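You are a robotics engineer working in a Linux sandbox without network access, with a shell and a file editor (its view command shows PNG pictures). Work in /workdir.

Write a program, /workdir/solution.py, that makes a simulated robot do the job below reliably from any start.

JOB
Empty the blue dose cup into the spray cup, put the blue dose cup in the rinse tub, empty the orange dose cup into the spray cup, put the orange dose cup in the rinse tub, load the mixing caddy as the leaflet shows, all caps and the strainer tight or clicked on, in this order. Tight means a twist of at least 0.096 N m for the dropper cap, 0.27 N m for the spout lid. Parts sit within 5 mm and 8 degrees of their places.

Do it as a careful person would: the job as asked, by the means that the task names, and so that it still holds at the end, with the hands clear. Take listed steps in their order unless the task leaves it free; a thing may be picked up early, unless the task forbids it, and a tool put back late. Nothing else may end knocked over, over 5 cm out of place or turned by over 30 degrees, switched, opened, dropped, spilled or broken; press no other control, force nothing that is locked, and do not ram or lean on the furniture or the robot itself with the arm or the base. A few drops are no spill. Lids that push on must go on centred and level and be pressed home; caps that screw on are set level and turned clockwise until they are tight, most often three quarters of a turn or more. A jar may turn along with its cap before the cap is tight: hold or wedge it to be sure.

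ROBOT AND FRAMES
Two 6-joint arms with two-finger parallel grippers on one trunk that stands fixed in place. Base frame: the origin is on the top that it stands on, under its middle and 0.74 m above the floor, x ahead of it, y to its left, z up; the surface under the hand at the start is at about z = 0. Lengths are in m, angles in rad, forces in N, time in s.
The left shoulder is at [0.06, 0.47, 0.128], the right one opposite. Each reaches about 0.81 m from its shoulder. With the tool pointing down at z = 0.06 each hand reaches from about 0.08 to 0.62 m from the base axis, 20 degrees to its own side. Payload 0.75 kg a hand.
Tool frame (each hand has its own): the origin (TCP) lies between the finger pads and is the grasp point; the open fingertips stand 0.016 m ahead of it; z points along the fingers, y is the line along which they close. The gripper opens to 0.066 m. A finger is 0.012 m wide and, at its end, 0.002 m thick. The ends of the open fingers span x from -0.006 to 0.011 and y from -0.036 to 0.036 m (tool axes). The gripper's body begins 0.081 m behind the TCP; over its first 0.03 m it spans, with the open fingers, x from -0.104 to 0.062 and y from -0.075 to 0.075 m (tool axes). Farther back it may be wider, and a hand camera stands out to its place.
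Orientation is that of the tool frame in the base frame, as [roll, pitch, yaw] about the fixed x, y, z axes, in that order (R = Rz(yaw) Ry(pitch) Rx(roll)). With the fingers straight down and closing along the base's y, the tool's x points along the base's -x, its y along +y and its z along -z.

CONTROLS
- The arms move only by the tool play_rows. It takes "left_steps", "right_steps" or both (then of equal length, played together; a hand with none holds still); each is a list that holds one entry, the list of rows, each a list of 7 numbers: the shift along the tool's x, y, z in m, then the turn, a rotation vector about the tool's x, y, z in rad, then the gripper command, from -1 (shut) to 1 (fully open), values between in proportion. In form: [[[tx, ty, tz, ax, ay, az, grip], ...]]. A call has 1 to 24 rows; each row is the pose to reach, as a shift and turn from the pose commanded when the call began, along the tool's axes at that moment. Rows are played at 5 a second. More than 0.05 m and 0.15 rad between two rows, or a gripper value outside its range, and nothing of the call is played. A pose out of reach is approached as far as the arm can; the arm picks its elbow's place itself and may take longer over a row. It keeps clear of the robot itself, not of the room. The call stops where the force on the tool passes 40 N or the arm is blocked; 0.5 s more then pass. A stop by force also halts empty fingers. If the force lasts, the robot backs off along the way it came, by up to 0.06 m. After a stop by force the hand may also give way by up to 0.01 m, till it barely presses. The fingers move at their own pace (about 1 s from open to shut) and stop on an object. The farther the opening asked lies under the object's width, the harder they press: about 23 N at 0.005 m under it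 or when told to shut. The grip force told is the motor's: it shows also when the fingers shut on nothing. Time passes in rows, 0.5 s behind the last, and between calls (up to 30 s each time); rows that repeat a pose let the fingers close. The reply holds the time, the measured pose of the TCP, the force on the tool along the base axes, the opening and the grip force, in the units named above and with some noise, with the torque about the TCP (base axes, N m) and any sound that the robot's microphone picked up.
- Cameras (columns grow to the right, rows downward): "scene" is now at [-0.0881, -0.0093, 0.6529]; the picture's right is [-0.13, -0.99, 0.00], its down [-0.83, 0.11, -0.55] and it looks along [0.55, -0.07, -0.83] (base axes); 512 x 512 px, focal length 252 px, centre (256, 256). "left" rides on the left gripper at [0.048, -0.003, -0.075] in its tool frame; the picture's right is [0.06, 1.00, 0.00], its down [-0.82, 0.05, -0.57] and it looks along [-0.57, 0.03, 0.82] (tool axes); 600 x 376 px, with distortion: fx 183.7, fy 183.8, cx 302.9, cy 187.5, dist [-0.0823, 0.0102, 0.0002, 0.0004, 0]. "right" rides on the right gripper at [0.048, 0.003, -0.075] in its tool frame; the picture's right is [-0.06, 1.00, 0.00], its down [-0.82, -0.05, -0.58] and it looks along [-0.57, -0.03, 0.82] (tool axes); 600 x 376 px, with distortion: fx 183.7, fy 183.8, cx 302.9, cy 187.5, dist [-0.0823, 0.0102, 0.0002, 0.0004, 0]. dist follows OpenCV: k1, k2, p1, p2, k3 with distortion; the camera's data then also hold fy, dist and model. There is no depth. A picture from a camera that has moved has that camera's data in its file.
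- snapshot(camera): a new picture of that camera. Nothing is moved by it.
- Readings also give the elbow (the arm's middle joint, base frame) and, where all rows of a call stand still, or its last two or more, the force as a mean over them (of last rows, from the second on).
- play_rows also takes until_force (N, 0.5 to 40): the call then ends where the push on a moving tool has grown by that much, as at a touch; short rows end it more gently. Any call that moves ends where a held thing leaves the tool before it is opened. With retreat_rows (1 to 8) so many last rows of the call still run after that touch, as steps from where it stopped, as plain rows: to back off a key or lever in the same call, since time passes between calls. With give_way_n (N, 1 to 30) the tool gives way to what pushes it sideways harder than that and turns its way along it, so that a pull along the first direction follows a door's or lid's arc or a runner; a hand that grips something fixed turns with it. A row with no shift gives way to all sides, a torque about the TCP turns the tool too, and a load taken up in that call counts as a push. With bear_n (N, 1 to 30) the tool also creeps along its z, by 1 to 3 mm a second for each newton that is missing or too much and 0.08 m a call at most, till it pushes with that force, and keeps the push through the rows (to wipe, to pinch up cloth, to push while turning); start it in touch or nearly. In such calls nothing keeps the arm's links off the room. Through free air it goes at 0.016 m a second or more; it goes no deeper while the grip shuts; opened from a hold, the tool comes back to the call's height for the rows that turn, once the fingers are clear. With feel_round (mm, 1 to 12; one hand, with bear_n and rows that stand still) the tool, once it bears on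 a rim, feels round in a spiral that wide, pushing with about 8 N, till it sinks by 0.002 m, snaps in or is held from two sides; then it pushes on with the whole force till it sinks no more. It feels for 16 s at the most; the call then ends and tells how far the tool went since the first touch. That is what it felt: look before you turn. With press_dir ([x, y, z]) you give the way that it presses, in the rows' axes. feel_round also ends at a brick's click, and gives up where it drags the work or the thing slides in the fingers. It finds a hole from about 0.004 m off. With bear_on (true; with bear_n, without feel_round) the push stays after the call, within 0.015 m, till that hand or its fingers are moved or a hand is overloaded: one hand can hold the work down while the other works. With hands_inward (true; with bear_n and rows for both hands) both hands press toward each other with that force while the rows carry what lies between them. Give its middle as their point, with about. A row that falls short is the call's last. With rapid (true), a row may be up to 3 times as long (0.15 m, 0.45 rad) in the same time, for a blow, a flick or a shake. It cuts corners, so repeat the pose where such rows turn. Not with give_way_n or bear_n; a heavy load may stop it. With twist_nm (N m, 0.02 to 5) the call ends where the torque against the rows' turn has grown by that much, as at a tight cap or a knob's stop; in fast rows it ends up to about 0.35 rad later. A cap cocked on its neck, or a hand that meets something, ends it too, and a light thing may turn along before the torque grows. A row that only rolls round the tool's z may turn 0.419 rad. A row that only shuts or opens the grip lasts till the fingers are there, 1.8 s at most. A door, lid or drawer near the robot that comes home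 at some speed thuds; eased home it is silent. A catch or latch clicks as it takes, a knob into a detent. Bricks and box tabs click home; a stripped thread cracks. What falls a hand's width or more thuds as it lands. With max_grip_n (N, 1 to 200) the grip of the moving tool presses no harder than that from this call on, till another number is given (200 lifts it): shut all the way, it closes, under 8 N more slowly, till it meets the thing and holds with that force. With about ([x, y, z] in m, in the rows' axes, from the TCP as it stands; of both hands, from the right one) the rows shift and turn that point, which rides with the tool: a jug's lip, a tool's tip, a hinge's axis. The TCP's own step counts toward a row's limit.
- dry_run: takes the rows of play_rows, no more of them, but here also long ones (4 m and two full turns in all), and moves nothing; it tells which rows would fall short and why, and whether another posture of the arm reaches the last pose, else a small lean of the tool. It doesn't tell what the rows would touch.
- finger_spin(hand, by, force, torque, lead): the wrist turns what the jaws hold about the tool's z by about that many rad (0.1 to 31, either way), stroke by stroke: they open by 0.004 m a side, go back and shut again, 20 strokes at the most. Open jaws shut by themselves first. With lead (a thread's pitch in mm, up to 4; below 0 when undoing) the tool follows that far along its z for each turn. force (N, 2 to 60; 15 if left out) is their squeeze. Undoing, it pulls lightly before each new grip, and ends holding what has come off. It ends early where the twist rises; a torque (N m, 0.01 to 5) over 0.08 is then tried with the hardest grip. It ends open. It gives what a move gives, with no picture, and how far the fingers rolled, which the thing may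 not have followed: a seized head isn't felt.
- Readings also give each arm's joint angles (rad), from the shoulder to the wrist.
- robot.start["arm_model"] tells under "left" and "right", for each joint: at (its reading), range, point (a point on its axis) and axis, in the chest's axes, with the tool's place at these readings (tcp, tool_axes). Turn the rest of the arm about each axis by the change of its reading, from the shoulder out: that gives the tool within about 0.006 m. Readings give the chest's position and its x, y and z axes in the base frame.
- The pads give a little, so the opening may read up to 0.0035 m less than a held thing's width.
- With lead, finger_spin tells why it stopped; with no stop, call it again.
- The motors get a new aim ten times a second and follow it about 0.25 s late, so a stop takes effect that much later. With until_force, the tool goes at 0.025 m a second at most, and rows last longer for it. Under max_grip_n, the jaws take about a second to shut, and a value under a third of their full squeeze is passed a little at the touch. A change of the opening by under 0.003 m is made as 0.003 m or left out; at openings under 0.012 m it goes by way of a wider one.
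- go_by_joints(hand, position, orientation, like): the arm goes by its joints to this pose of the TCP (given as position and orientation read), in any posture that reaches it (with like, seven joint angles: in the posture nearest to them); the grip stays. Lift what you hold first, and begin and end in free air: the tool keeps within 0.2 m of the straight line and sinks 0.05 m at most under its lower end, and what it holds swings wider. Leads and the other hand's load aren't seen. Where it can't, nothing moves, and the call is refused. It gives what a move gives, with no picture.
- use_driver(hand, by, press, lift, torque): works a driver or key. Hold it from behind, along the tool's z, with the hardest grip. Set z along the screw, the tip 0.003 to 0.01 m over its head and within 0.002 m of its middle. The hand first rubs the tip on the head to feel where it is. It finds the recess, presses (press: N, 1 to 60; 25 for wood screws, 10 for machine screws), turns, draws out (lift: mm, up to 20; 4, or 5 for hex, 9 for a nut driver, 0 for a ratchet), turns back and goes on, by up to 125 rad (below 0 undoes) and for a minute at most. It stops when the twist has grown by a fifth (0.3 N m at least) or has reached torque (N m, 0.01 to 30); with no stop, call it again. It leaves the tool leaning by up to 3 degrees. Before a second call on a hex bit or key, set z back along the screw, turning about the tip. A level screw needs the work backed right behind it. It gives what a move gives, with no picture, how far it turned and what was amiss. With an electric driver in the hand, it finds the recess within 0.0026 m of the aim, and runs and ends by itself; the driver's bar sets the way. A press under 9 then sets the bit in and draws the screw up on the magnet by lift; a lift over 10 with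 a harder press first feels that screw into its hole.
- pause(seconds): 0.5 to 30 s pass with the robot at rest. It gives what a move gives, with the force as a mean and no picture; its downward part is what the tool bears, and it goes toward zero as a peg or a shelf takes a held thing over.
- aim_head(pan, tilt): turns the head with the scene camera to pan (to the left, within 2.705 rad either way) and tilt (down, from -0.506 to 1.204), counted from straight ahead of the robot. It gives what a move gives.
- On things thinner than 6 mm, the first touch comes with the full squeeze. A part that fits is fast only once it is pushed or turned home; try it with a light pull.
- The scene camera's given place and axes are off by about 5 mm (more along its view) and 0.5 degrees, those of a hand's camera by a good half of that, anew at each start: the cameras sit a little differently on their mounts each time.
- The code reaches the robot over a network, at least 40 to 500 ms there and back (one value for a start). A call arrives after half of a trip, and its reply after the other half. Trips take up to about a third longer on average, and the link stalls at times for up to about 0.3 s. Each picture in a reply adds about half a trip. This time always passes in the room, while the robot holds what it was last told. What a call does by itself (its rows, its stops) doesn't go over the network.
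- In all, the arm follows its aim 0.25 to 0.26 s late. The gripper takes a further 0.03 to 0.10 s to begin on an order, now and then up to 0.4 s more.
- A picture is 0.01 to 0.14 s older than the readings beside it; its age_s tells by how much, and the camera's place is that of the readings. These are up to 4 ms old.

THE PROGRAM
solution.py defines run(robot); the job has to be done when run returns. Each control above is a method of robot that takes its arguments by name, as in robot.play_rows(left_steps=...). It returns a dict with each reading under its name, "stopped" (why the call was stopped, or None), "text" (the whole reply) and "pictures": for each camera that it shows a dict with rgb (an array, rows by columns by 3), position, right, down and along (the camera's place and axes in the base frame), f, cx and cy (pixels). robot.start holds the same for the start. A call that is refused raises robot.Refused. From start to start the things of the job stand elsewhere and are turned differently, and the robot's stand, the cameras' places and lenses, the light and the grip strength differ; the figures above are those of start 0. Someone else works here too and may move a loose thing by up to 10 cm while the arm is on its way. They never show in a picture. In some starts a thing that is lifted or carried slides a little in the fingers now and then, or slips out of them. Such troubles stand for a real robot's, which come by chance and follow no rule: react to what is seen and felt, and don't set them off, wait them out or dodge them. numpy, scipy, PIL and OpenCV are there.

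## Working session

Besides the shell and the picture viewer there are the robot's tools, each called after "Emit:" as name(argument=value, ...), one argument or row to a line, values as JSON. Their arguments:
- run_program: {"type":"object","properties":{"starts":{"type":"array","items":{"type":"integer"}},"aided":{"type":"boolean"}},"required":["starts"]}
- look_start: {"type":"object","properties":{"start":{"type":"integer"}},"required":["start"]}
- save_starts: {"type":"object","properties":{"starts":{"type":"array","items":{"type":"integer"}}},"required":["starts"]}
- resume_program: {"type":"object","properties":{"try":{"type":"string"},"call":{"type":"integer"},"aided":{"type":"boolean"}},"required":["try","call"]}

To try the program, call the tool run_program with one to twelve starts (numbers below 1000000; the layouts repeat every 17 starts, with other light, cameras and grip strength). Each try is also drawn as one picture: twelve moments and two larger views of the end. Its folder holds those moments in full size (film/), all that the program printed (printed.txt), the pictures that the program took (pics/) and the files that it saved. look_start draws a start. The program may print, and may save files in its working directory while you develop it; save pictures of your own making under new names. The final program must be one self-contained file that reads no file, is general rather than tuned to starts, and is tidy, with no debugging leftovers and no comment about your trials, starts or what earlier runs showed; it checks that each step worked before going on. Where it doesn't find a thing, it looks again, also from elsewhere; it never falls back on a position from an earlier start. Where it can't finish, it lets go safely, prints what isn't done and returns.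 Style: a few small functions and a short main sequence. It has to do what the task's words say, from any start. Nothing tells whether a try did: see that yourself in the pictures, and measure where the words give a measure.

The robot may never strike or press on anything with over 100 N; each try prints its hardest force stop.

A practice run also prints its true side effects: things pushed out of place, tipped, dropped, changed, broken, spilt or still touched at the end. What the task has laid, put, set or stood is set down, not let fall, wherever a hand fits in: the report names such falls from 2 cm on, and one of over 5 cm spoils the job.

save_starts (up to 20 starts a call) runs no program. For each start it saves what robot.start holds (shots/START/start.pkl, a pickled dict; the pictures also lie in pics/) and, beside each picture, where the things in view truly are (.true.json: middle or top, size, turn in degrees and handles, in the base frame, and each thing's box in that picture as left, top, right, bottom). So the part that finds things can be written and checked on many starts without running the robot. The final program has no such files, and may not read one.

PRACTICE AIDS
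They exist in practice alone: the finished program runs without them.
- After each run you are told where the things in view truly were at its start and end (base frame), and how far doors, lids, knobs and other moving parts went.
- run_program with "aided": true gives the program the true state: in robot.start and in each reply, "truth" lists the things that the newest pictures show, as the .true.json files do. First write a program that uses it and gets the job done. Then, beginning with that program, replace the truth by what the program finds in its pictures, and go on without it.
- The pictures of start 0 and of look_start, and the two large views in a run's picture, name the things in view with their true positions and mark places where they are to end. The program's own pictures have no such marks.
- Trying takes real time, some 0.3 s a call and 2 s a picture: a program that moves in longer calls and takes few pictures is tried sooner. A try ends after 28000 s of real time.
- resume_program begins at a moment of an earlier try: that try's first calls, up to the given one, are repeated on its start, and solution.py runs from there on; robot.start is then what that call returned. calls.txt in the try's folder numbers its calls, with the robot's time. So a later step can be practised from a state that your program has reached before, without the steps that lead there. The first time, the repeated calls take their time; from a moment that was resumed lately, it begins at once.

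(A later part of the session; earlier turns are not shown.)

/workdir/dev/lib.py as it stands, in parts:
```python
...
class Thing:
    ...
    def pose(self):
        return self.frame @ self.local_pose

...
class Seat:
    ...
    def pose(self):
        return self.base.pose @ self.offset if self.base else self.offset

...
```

Emit:
run_program(
  starts=[0,1,4,5,6,9,12,16],
  aided=true,
)

```text
start 0: the program ran to its end; ended at 786 s after 313 calls; force stops 0; side effects: none; picture: runs/036_start0/film.png
truly, at the start (base frame, m): blue dose cup middle [0.354, 0.075, 0.03], turned -21.0 degrees; spray cup middle [0.48, 0.043, 0.045], turned 119.0 degrees; rinse tub inside top [0.322, 0.349, 0.004], turned -71.0 degrees; orange dose cup middle [0.566, 0.284, 0.022], turned -128.0 degrees; mixing caddy middle [0.336, -0.1, 0.016], turned -90.0 degrees; reducer dropper middle [0.458, -0.338, 0.082], turned 135.0 degrees; gloss dropper middle [0.333, -0.378, 0.067], turned -90.0 degrees; paint dropper middle [0.266, -0.489, 0.049], turned -98.0 degrees; dropper cap middle [0.509, -0.433, 0.01], turned 20.0 degrees; dropper cap middle [0.245, -0.295, 0.018], turned 90.0 degrees; dropper cap middle [0.475, -0.137, 0.01], turned -108.0 degrees; spout lid middle [0.194, 0.203, 0.022], turned -176.0 degrees; paint strainer middle [0.234, -0.04, 0.007], turned -22.0 degrees; dust cap middle [0.565, 0.18, 0.014], turned -24.0 degrees; cup board middle [0.336, 0.15, 0.004], turned -90.0 degrees; polishing cloth middle [0.338, -0.624, 0.017], its own corners [[0.346, -0.633, 0.001], [0.391, -0.539, 0.001], [0.364, -0.552, 0.034], [0.264, -0.756, 0.001]], 26% lying open
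truly, at the end (base frame, m): blue dose cup middle [0.354, 0.361, 0.026], turned -1.0 degrees; spray cup middle [0.48, 0.043, 0.045], turned 119.0 degrees; rinse tub inside top [0.322, 0.349, 0.004], turned -71.0 degrees; orange dose cup middle [0.269, 0.157, 0.03], turned 155.0 degrees; mixing caddy middle [0.336, -0.1, 0.016], turned -90.0 degrees; reducer dropper middle [0.458, -0.338, 0.082], turned 135.0 degrees; gloss dropper middle [0.333, -0.378, 0.067], turned -90.0 degrees; paint dropper middle [0.266, -0.489, 0.049], turned -98.0 degrees; dropper cap middle [0.509, -0.433, 0.01], turned 20.0 degrees; dropper cap middle [0.245, -0.295, 0.018], turned 90.0 degrees; dropper cap middle [0.475, -0.137, 0.01], turned -108.0 degrees; spout lid middle [0.194, 0.203, 0.022], turned -176.0 degrees; paint strainer middle [0.234, -0.04, 0.007], turned -22.0 degrees; dust cap middle [0.565, 0.18, 0.014], turned -24.0 degrees; rinse tub middle [0.322, 0.349, 0.011], turned -71.0 degrees; bottle board middle [0.336, -0.34, 0.004], turned -90.0 degrees
GIVING UP at 2 the orange dose cup cannot be tipped over the spray cup
real 724 cpu 119 calls 313

start 1: the program ran to its end; ended at 780 s after 284 calls; force stops 0; side effects: none; picture: runs/036_start1/film.png
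truly, at the start (base frame, m): blue dose cup middle [0.462, 0.207, 0.022], turned 156.0 degrees; spray cup middle [0.31, 0.237, 0.049], turned 90.0 degrees; rinse tub inside top [0.25, 0.396, 0.004], turned -78.0 degrees; orange dose cup middle [0.395, 0.167, 0.03], turned -44.0 degrees; mixing caddy middle [0.288, -0.061, 0.016], turned -92.0 degrees; reducer dropper middle [0.42, -0.137, 0.074], turned 80.0 degrees; gloss dropper middle [0.283, -0.328, 0.067], turned -90.0 degrees; paint dropper middle [0.189, -0.425, 0.017], turned -169.0 degrees; dropper cap middle [0.417, -0.352, 0.015], turned -46.0 degrees; dropper cap middle [0.195, -0.245, 0.018], turned 90.0 degrees; dropper cap middle [0.408, -0.271, 0.018], turned -152.0 degrees; spout lid middle [0.102, -0.059, 0.017], turned -117.0 degrees; paint strainer middle [0.374, 0.309, 0.007], turned -61.0 degrees; dust cap middle [0.011, 0.19, 0.014], turned -40.0 degrees; polishing cloth middle [0.288, -0.574, 0.017], its own corners [[0.296, -0.583, 0.001], [0.341, -0.489, 0.001], [0.314, -0.502, 0.034], [0.214, -0.706, 0.001]], 26% lying open; cup board middle [0.286, 0.2, 0.004], turned -90.0 degrees
truly, at the end (base frame, m): blue dose cup middle [0.285, 0.404, 0.026], turned 52.0 degrees; spray cup middle [0.31, 0.237, 0.049], turned 90.0 degrees; rinse tub inside top [0.251, 0.397, 0.004], turned -78.0 degrees; orange dose cup middle [0.216, 0.391, 0.026], turned -16.0 degrees; mixing caddy middle [0.288, -0.061, 0.016], turned -92.0 degrees; reducer dropper middle [0.329, 0.017, 0.082], turned 98.0 degrees; gloss dropper middle [0.327, -0.069, 0.067], turned -68.0 degrees; paint dropper middle [0.189, -0.425, 0.017], turned -169.0 degrees; dropper cap middle [0.417, -0.352, 0.015], turned -46.0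 degrees; dropper cap middle [0.195, -0.245, 0.018], turned 90.0 degrees; dropper cap middle [0.408, -0.271, 0.018], turned -152.0 degrees; spout lid middle [0.102, -0.059, 0.017], turned -117.0 degrees; paint strainer middle [0.374, 0.309, 0.007], turned -61.0 degrees; dust cap middle [0.011, 0.19, 0.014], turned -40.0 degrees; polishing cloth middle [0.288, -0.574, 0.017], its own corners [[0.296, -0.583, 0.001], [0.341, -0.489, 0.001], [0.314, -0.502, 0.034], [0.214, -0.706, 0.001]], 26% lying open; rinse tub middle [0.251, 0.397, 0.011], turned -78.0 degrees
GIVING UP at 6 neither hand can take the paint anywhere
real 743 cpu 138 calls 284

start 4: the program ran to its end; ended at 2302 s after 968 calls; force stops 0; side effects: none; picture: runs/036_start4/film.png
truly, at the start (base frame, m): blue dose cup middle [0.256, 0.176, 0.03], turned 156.0 degrees; spray cup middle [0.458, -0.158, 0.041], turned -89.0 degrees; rinse tub inside top [0.291, 0.335, 0.004], turned -77.0 degrees; orange dose cup middle [0.41, 0.139, 0.03], turned 28.0 degrees; mixing caddy middle [0.316, -0.1, 0.016], turned -97.0 degrees; reducer dropper middle [0.457, -0.383, 0.082], turned -105.0 degrees; gloss dropper middle [0.333, -0.378, 0.067], turned -90.0 degrees; paint dropper middle [0.291, -0.454, 0.049], turned 178.0 degrees; dropper cap middle [0.424, -0.477, 0.01], turned -52.0 degrees; dropper cap middle [0.245, -0.295, 0.018], turned 90.0 degrees; dropper cap middle [0.482, -0.302, 0.013], turned -95.0 degrees; spout lid middle [0.098, 0.136, 0.017], turned 114.0 degrees; paint strainer middle [0.416, 0.07, 0.016], turned -22.0 degrees; dust cap middle [0.493, 0.211, 0.014], turned -99.0 degrees; cup board middle [0.336, 0.15, 0.004], turned -90.0 degrees; rinse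 tub middle [0.291, 0.335, 0.011], turned -77.0 degrees
truly, at the end (base frame, m): blue dose cup middle [0.327, 0.343, 0.026], turned -150.0 degrees; spray cup middle [0.279, -0.095, 0.049], turned -56.0 degrees; rinse tub inside top [0.291, 0.335, 0.004], turned -77.0 degrees; orange dose cup middle [0.259, 0.327, 0.026], turned -75.0 degrees; mixing caddy middle [0.316, -0.1, 0.016], turned -97.0 degrees; reducer dropper middle [0.364, -0.025, 0.082], turned -68.0 degrees; gloss dropper middle [0.354, -0.109, 0.067], turned -58.0 degrees; paint dropper middle [0.343, -0.183, 0.057], turned -150.0 degrees; dropper cap middle [0.364, -0.025, 0.15], turned -172.0 degrees; dropper cap middle [0.354, -0.11, 0.12], turned -74.0 degrees; dropper cap middle [0.343, -0.183, 0.099], turned -75.0 degrees; spout lid middle [0.279, -0.095, 0.097], turned 87.0 degrees; paint strainer middle [0.279, -0.095, 0.111], turned -175.0 degrees; dust cap middle [0.279, -0.095, 0.114], turned 17.0 degrees; polishing cloth middle [0.338, -0.624, 0.017], its own corners [[0.347, -0.633, 0.001], [0.392, -0.538, 0.001], [0.364, -0.552, 0.034], [0.264, -0.756, 0.001]], 26% lying open; bottle board middle [0.336, -0.34, 0.004], turned -90.0 degrees
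DONE 17
real 1959 cpu 249 calls 964

start 5: the program ran to its end; ended at 2973 s after 1261 calls; force stops 0; side effects: none; picture: runs/036_start5/film.png
truly, at the start (base frame, m): blue dose cup middle [0.536, 0.324, 0.022], turned 68.0 degrees; spray cup middle [0.196, 0.014, 0.041], turned -21.0 degrees; rinse tub inside top [0.303, 0.438, 0.004], turned -85.0 degrees; orange dose cup middle [0.436, 0.225, 0.03], turned 19.0 degrees; mixing caddy middle [0.336, 0.0, 0.016], turned -90.0 degrees; reducer dropper middle [0.094, -0.103, 0.074], turned -43.0 degrees; gloss dropper middle [0.333, -0.278, 0.067], turned -90.0 degrees; paint dropper middle [0.104, -0.321, 0.049], turned -3.0 degrees; dropper cap middle [0.452, -0.124, 0.01], turned 53.0 degrees; dropper cap middle [0.245, -0.195, 0.018], turned 90.0 degrees; dropper cap middle [0.312, -0.206, 0.018], turned -49.0 degrees; spout lid middle [0.446, 0.303, 0.025], turned -166.0 degrees; paint strainer middle [0.182, 0.37, 0.007], turned 176.0 degrees; dust cap middle [0.337, 0.37, 0.014], turned 0.0 degrees; polishing cloth middle [0.338, -0.524, 0.017], its own corners [[0.346, -0.533, 0.001], [0.391, -0.439, 0.001], [0.364, -0.452, 0.034], [0.264, -0.656, 0.001]], 26% lying open; cup board middle [0.336, 0.25, 0.004], turned -90.0 degrees
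truly, at the end (base frame, m): blue dose cup middle [0.345, 0.445, 0.026], turned -45.0 degrees; spray cup middle [0.283, 0.026, 0.049], turned -6.0 degrees; rinse tub inside top [0.306, 0.441, 0.004], turned -85.0 degrees; orange dose cup middle [0.274, 0.44, 0.026], turned 46.0 degrees; mixing caddy middle [0.321, 0.024, 0.016], turned -91.0 degrees; reducer dropper middle [0.36, 0.102, 0.082], turned -14.0 degrees; gloss dropper middle [0.359, 0.018, 0.067], turned -67.0 degrees; paint dropper middle [0.358, -0.057, 0.057], turned -29.0 degrees; dropper cap middle [0.36, 0.102, 0.15], turned 170.0 degrees; dropper cap middle [0.359, 0.018, 0.12], turned -71.0 degrees; dropper cap middle [0.358, -0.057, 0.099], turned 139.0 degrees; spout lid middle [0.283, 0.026, 0.097], turned 135.0 degrees; dust cap middle [0.283, 0.026, 0.114], turned 5.0 degrees; polishing cloth middle [0.338, -0.524, 0.017], its own corners [[0.346, -0.533, 0.001], [0.391, -0.439, 0.001], [0.364, -0.452, 0.034], [0.264, -0.656, 0.001]], 26% lying open; rinse tub middle [0.306, 0.441, 0.011], turned -85.0 degrees; bottle board middle [0.336, -0.24, 0.004], turned -90.0 degrees
DONE 17
real 2375 cpu 242 calls 1259

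start 6: the program ran to its end; ended at 686 s after 238 calls; force stops 0; side effects: none; picture: runs/036_start6/film.png
truly, at the start (base frame, m): blue dose cup middle [0.492, 0.224, 0.022], turned 177.0 degrees; spray cup middle [0.252, 0.128, 0.049], turned 71.0 degrees; rinse tub inside top [0.288, 0.386, 0.004], turned -101.0 degrees; orange dose cup middle [0.466, 0.339, 0.022], turned 6.0 degrees; mixing caddy middle [0.336, -0.05, 0.016], turned -90.0 degrees; reducer dropper middle [0.568, -0.334, 0.025], turned 93.0 degrees; gloss dropper middle [0.333, -0.328, 0.067], turned -90.0 degrees; paint dropper middle [0.133, -0.346, 0.018], turned 91.0 degrees; dropper cap middle [0.381, -0.267, 0.018], turned 168.0 degrees; dropper cap middle [0.245, -0.245, 0.018], turned 90.0 degrees; dropper cap middle [0.465, -0.094, 0.01], turned -177.0 degrees; spout lid middle [0.153, 0.199, 0.021], turned -4.0 degrees; paint strainer middle [0.26, 0.276, 0.015], turned -112.0 degrees; dust cap middle [0.304, 0.28, 0.022], turned -84.0 degrees; polishing cloth middle [0.338, -0.574, 0.017], its own corners [[0.346, -0.583, 0.001], [0.391, -0.489, 0.001], [0.364, -0.502, 0.034], [0.264, -0.706, 0.001]], 26% lying open; cup board middle [0.307, 0.204, 0.004], turned -95.0 degrees
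truly, at the end (base frame, m): blue dose cup middle [0.324, 0.378, 0.026], turned 68.0 degrees; spray cup middle [0.252, 0.128, 0.049], turned 71.0 degrees; rinse tub inside top [0.288, 0.386, 0.004], turned -101.0 degrees; orange dose cup middle [0.256, 0.392, 0.026], turned 70.0 degrees; mixing caddy middle [0.336, -0.05, 0.016], turned -90.0 degrees; reducer dropper middle [0.568, -0.334, 0.025], turned 93.0 degrees; gloss dropper middle [0.333, -0.328, 0.067], turned -90.0 degrees; paint dropper middle [0.133, -0.346, 0.018], turned 91.0 degrees; dropper cap middle [0.381, -0.267, 0.018], turned 168.0 degrees; dropper cap middle [0.245, -0.245, 0.018], turned 90.0 degrees; dropper cap middle [0.465, -0.094, 0.01], turned -177.0 degrees; spout lid middle [0.153, 0.199, 0.021], turned -4.0 degrees; paint strainer middle [0.26, 0.276, 0.015], turned -112.0 degrees; dust cap middle [0.304, 0.28, 0.022], turned -84.0 degrees; rinse tub middle [0.288, 0.386, 0.011], turned -101.0 degrees; polishing cloth middle [0.338, -0.574, 0.017], its own corners [[0.346, -0.583, 0.001], [0.391, -0.489, 0.001], [0.364, -0.502, 0.034], [0.264, -0.706, 0.001]], 26% lying open
GIVING UP at 4 neither hand can take the reducer anywhere
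real 663 cpu 138 calls 238

start 9: the program ran to its end; ended at 2842 s after 1085 calls; force stops 0; side effects: none; picture: runs/036_start9/film.png
truly, at the start (base frame, m): blue dose cup middle [0.59, 0.233, 0.022], turned -22.0 degrees; spray cup middle [0.306, 0.196, 0.049], turned -55.0 degrees; rinse tub inside top [0.332, 0.443, 0.004], turned -85.0 degrees; orange dose cup middle [0.333, 0.334, 0.03], turned -120.0 degrees; mixing caddy middle [0.326, -0.002, 0.016], turned -88.0 degrees; reducer dropper middle [0.13, -0.168, 0.074], turned -170.0 degrees; gloss dropper middle [0.333, -0.278, 0.067], turned -90.0 degrees; paint dropper middle [0.235, -0.345, 0.049], turned 10.0 degrees; dropper cap middle [0.206, 0.093, 0.01], turned -84.0 degrees; dropper cap middle [0.245, -0.195, 0.018], turned 90.0 degrees; dropper cap middle [0.441, -0.151, 0.014], turned -153.0 degrees; spout lid middle [0.405, 0.206, 0.025], turned -70.0 degrees; paint strainer middle [0.215, 0.252, 0.015], turned 1.0 degrees; dust cap middle [0.449, 0.033, 0.014], turned -54.0 degrees; polishing cloth middle [0.338, -0.524, 0.017], its own corners [[0.346, -0.533, 0.001], [0.391, -0.439, 0.001], [0.364, -0.452, 0.034], [0.264, -0.656, 0.001]], 26% lying open; cup board middle [0.329, 0.246, 0.004], turned -89.0 degrees
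truly, at the end (base frame, m): blue dose cup middle [0.367, 0.446, 0.026], turned -126.0 degrees; spray cup middle [0.306, 0.196, 0.049], turned -55.0 degrees; rinse tub inside top [0.332, 0.443, 0.004], turned -85.0 degrees; orange dose cup middle [0.296, 0.439, 0.026], turned -87.0 degrees; mixing caddy middle [0.325, 0.001, 0.016], turned -88.0 degrees; reducer dropper middle [0.359, 0.083, 0.082], turned 170.0 degrees; gloss dropper middle [0.363, -0.001, 0.067], turned -78.0 degrees; paint dropper middle [0.366, -0.077, 0.057], turned 5.0 degrees; dropper cap middle [0.359, 0.083, 0.15], turned 90.0 degrees; dropper cap middle [0.363, -0.001, 0.12], turned -61.0 degrees; dropper cap middle [0.366, -0.077, 0.099], turned -32.0 degrees; spout lid middle [0.405, 0.206, 0.025], turned -70.0 degrees; paint strainer middle [0.215, 0.252, 0.015], turned 1.0 degrees; dust cap middle [0.449, 0.033, 0.014], turned -54.0 degrees; polishing cloth middle [0.338, -0.524, 0.017], its own corners [[0.346, -0.533, 0.001], [0.391, -0.439, 0.001], [0.364, -0.452, 0.034], [0.264, -0.656, 0.001]], 26% lying open; rinse tub middle [0.332, 0.443, 0.011], turned -85.0 degrees
GIVING UP at 11 the black cap is nowhere to be seen
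real 2325 cpu 369 calls 1085

start 12: the program ran to its end; ended at 634 s after 223 calls; force stops 0; side effects: none; picture: runs/036_start12/film.png
truly, at the start (base frame, m): blue dose cup middle [0.561, 0.27, 0.022], turned 44.0 degrees; spray cup middle [0.26, 0.204, 0.049], turned 8.0 degrees; rinse tub inside top [0.297, 0.338, 0.004], turned -109.0 degrees; orange dose cup middle [0.316, 0.089, 0.03], turned -114.0 degrees; mixing caddy middle [0.349, -0.106, 0.016], turned -88.0 degrees; reducer dropper middle [0.56, -0.352, 0.026], turned 77.0 degrees; gloss dropper middle [0.333, -0.378, 0.067], turned -90.0 degrees; paint dropper middle [0.368, -0.468, 0.049], turned -111.0 degrees; dropper cap middle [0.465, -0.439, 0.01], turned -179.0 degrees; dropper cap middle [0.245, -0.295, 0.018], turned 90.0 degrees; dropper cap middle [0.472, 0.02, 0.01], turned -132.0 degrees; spout lid middle [0.451, 0.179, 0.025], turned 41.0 degrees; paint strainer middle [0.229, 0.039, 0.007], turned 140.0 degrees; dust cap middle [0.474, -0.066, 0.014], turned -34.0 degrees; cup board middle [0.336, 0.15, 0.004], turned -90.0 degrees; rinse tub middle [0.297, 0.338, 0.011], turned -109.0 degrees
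truly, at the end (base frame, m): blue dose cup middle [0.331, 0.327, 0.026], turned -109.0 degrees; spray cup middle [0.26, 0.204, 0.049], turned 8.0 degrees; rinse tub inside top [0.297, 0.338, 0.004], turned -109.0 degrees; orange dose cup middle [0.264, 0.35, 0.026], turned -15.0 degrees; mixing caddy middle [0.349, -0.106, 0.016], turned -88.0 degrees; reducer dropper middle [0.56, -0.352, 0.026], turned 77.0 degrees; gloss dropper middle [0.333, -0.378, 0.067], turned -90.0 degrees; paint dropper middle [0.368, -0.468, 0.049], turned -111.0 degrees; dropper cap middle [0.465, -0.439, 0.01], turned -179.0 degrees; dropper cap middle [0.245, -0.295, 0.018], turned 90.0 degrees; dropper cap middle [0.472, 0.02, 0.01], turned -132.0 degrees; spout lid middle [0.451, 0.179, 0.025], turned 41.0 degrees; paint strainer middle [0.229, 0.039, 0.007], turned 140.0 degrees; dust cap middle [0.474, -0.066, 0.014], turned -34.0 degrees; rinse tub middle [0.297, 0.338, 0.011], turned -109.0 degrees; bottle board middle [0.336, -0.34, 0.004], turned -90.0 degrees
GIVING UP at 4 neither hand can take the reducer anywhere
real 608 cpu 124 calls 223

start 16: the program ran to its end; ended at 2286 s after 944 calls; force stops 0; side effects: none; picture: runs/036_start16/film.png
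truly, at the start (base frame, m): blue dose cup middle [0.632, 0.171, 0.022], turned -171.0 degrees; spray cup middle [0.484, 0.129, 0.045], turned -36.0 degrees; rinse tub inside top [0.282, 0.328, 0.004], turned -91.0 degrees; orange dose cup middle [0.117, 0.117, 0.022], turned 15.0 degrees; mixing caddy middle [0.326, -0.108, 0.016], turned -89.0 degrees; reducer dropper middle [0.508, -0.394, 0.074], turned -121.0 degrees; gloss dropper middle [0.333, -0.378, 0.067], turned -90.0 degrees; paint dropper middle [0.267, -0.474, 0.049], turned -33.0 degrees; dropper cap middle [0.378, -0.287, 0.018], turned -142.0 degrees; dropper cap middle [0.245, -0.295, 0.018], turned 90.0 degrees; dropper cap middle [0.443, 0.018, 0.01], turned -125.0 degrees; spout lid middle [0.28, 0.132, 0.025], turned -100.0 degrees; paint strainer middle [0.315, 0.256, 0.007], turned 30.0 degrees; dust cap middle [0.372, 0.167, 0.022], turned 62.0 degrees; cup board middle [0.336, 0.15, 0.004], turned -90.0 degrees; rinse tub middle [0.282, 0.328, 0.011], turned -91.0 degrees
truly, at the end (base frame, m): blue dose cup middle [0.319, 0.329, 0.026], turned 33.0 degrees; spray cup middle [0.285, -0.105, 0.049], turned -74.0 degrees; rinse tub inside top [0.282, 0.329, 0.004], turned -90.0 degrees; orange dose cup middle [0.247, 0.328, 0.026], turned 50.0 degrees; mixing caddy middle [0.322, -0.105, 0.016], turned -90.0 degrees; reducer dropper middle [0.359, -0.024, 0.082], turned -71.0 degrees; gloss dropper middle [0.361, -0.11, 0.067], turned -59.0 degrees; paint dropper middle [0.36, -0.183, 0.057], turned 25.0 degrees; dropper cap middle [0.359, -0.024, 0.15], turned 79.0 degrees; dropper cap middle [0.361, -0.11, 0.12], turned -78.0 degrees; dropper cap middle [0.36, -0.183, 0.099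], turned 43.0 degrees; spout lid middle [0.285, -0.105, 0.097], turned -148.0 degrees; dust cap middle [0.285, -0.105, 0.114], turned 138.0 degrees; polishing cloth middle [0.338, -0.624, 0.017], its own corners [[0.347, -0.633, 0.001], [0.392, -0.538, 0.001], [0.364, -0.552, 0.034], [0.264, -0.756, 0.001]], 26% lying open; bottle board middle [0.336, -0.34, 0.004], turned -90.0 degrees; rinse tub middle [0.282, 0.329, 0.011], turned -90.0 degrees
DONE 17
real 1804 cpu 208 calls 942
```

```bash
cd /workdir/runs; sed -n 100,110p /tmp/mon.txt; cat > ../dev/su.sh <<'E'
#!/bin/bash
# su.sh RUN [starts]: summary of troubles
r=$1; shift
for d in $(if [ $# -gt 0 ]; then for s in "$@"; do echo /workdir/runs/${r}_start$s; done; else ls -d /workdir/runs/${r}_start*; fi); do echo "== $(basename $d) $(grep -c . $d/out.txt)"; grep -E "STEP|TROUBLE|GIVING|STOPPED|Traceback|Error|DONE" $d/out.txt | grep -v "torque grew" | sed -E 's/; the commanded pose.*//; s/ real [0-9]+//; s/  +/ /g' | awk '/STEP/{s=$0; next} {if(s){print s; s=""} k=$0; sub(/^\[[ 0-9]*\]/,"",k); if(k==p){n++}else{if(n)print "   x" n+1; n=0; print "   " $0}; p=k} END{if(n)print "   x" n+1}' | cut -c1-150; done
E
chmod +x ../dev/su.sh; ../dev/su.sh 036
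```

```text
== 036_start0 296
[ 103] STEP 0 empty the blue dose cup
   [ 115] TROUBLE the blue dose cup cannot be tipped over the spray cup
[ 213] STEP 2 empty the orange dose cup
   x4
   [ 223] TROUBLE the orange dose cup cannot be tipped over the spray cup
   x6
   [ 297] GIVING UP the orange dose cup cannot be tipped over the spray cup
== 036_start1 255
[ 259] STEP 6 stand the paint in the caddy
   [ 259] TROUBLE neither hand can take the paint anywhere
   x6
   [ 284] GIVING UP neither hand can take the paint anywhere
== 036_start12 220
[ 178] STEP 4 stand the reducer in the caddy
   [ 178] TROUBLE neither hand can take the reducer anywhere
   x6
   [ 223] GIVING UP neither hand can take the reducer anywhere
== 036_start16 656
[ 691] STEP 14 screw the spout lid on
   [ 727] TROUBLE the spout lid is not where it was
[ 878] STEP 16 click the dust cap on
   [ 942] DONE
== 036_start4 713
[ 518] STEP 11 screw the black cap on the paint
   [ 542] TROUBLE the black cap is not where it was
[ 881] STEP 16 click the dust cap on
   [ 964] DONE
== 036_start5 803
[ 274] STEP 7 screw the orange cap on the reducer
   [ 284] TROUBLE the right arm cannot bring the orange cap to its place
   [ 380] STOPPED stopped in row 18 (right hand): the held thing left the tool
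   [ 381] TROUBLE the right arm was stopped: stopped in row 18 (right hand): the held thing left the tool
   [ 416] STOPPED stopped in row 19 (right hand): the held thing left the tool
   [ 417] TROUBLE the right arm was stopped: stopped in row 19 (right hand): the held thing left the tool
   [ 462] STOPPED stopped in row 18 (right hand): the held thing left the tool
   [ 463] TROUBLE the right arm was stopped: stopped in row 18 (right hand): the held thing left the tool
   [ 506] STOPPED stopped in row 22 (right hand): the held thing left the tool
   [ 507] TROUBLE the right arm was stopped: stopped in row 22 (right hand): the held thing left the tool
[1004] STEP 14 screw the spout lid on
   [1030] TROUBLE the spout lid is not where it was
[1214] STEP 16 click the dust cap on
   [1259] DONE
== 036_start6 245
[ 168] STEP 4 stand the reducer in the caddy
   [ 168] TROUBLE neither hand can take the reducer anywhere
   x6
   [ 238] GIVING UP neither hand can take the reducer anywhere
== 036_start9 782
[ 463] STEP 9 screw the blue cap on the gloss
   [ 595] TROUBLE the right arm cannot reach there
   [ 658] TROUBLE the blue cap does not get tight
[ 728] STEP 11 screw the black cap on the paint
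   [ 801] TROUBLE the left arm cannot reach there
   [ 815] TROUBLE there is no room for both hands at the paint
   x2
   [ 928] TROUBLE the fingers did not get the black cap
   [ 962] TROUBLE the black cap is nowhere to be seen
   x2
   [1085] GIVING UP the black cap is nowhere to be seen
```

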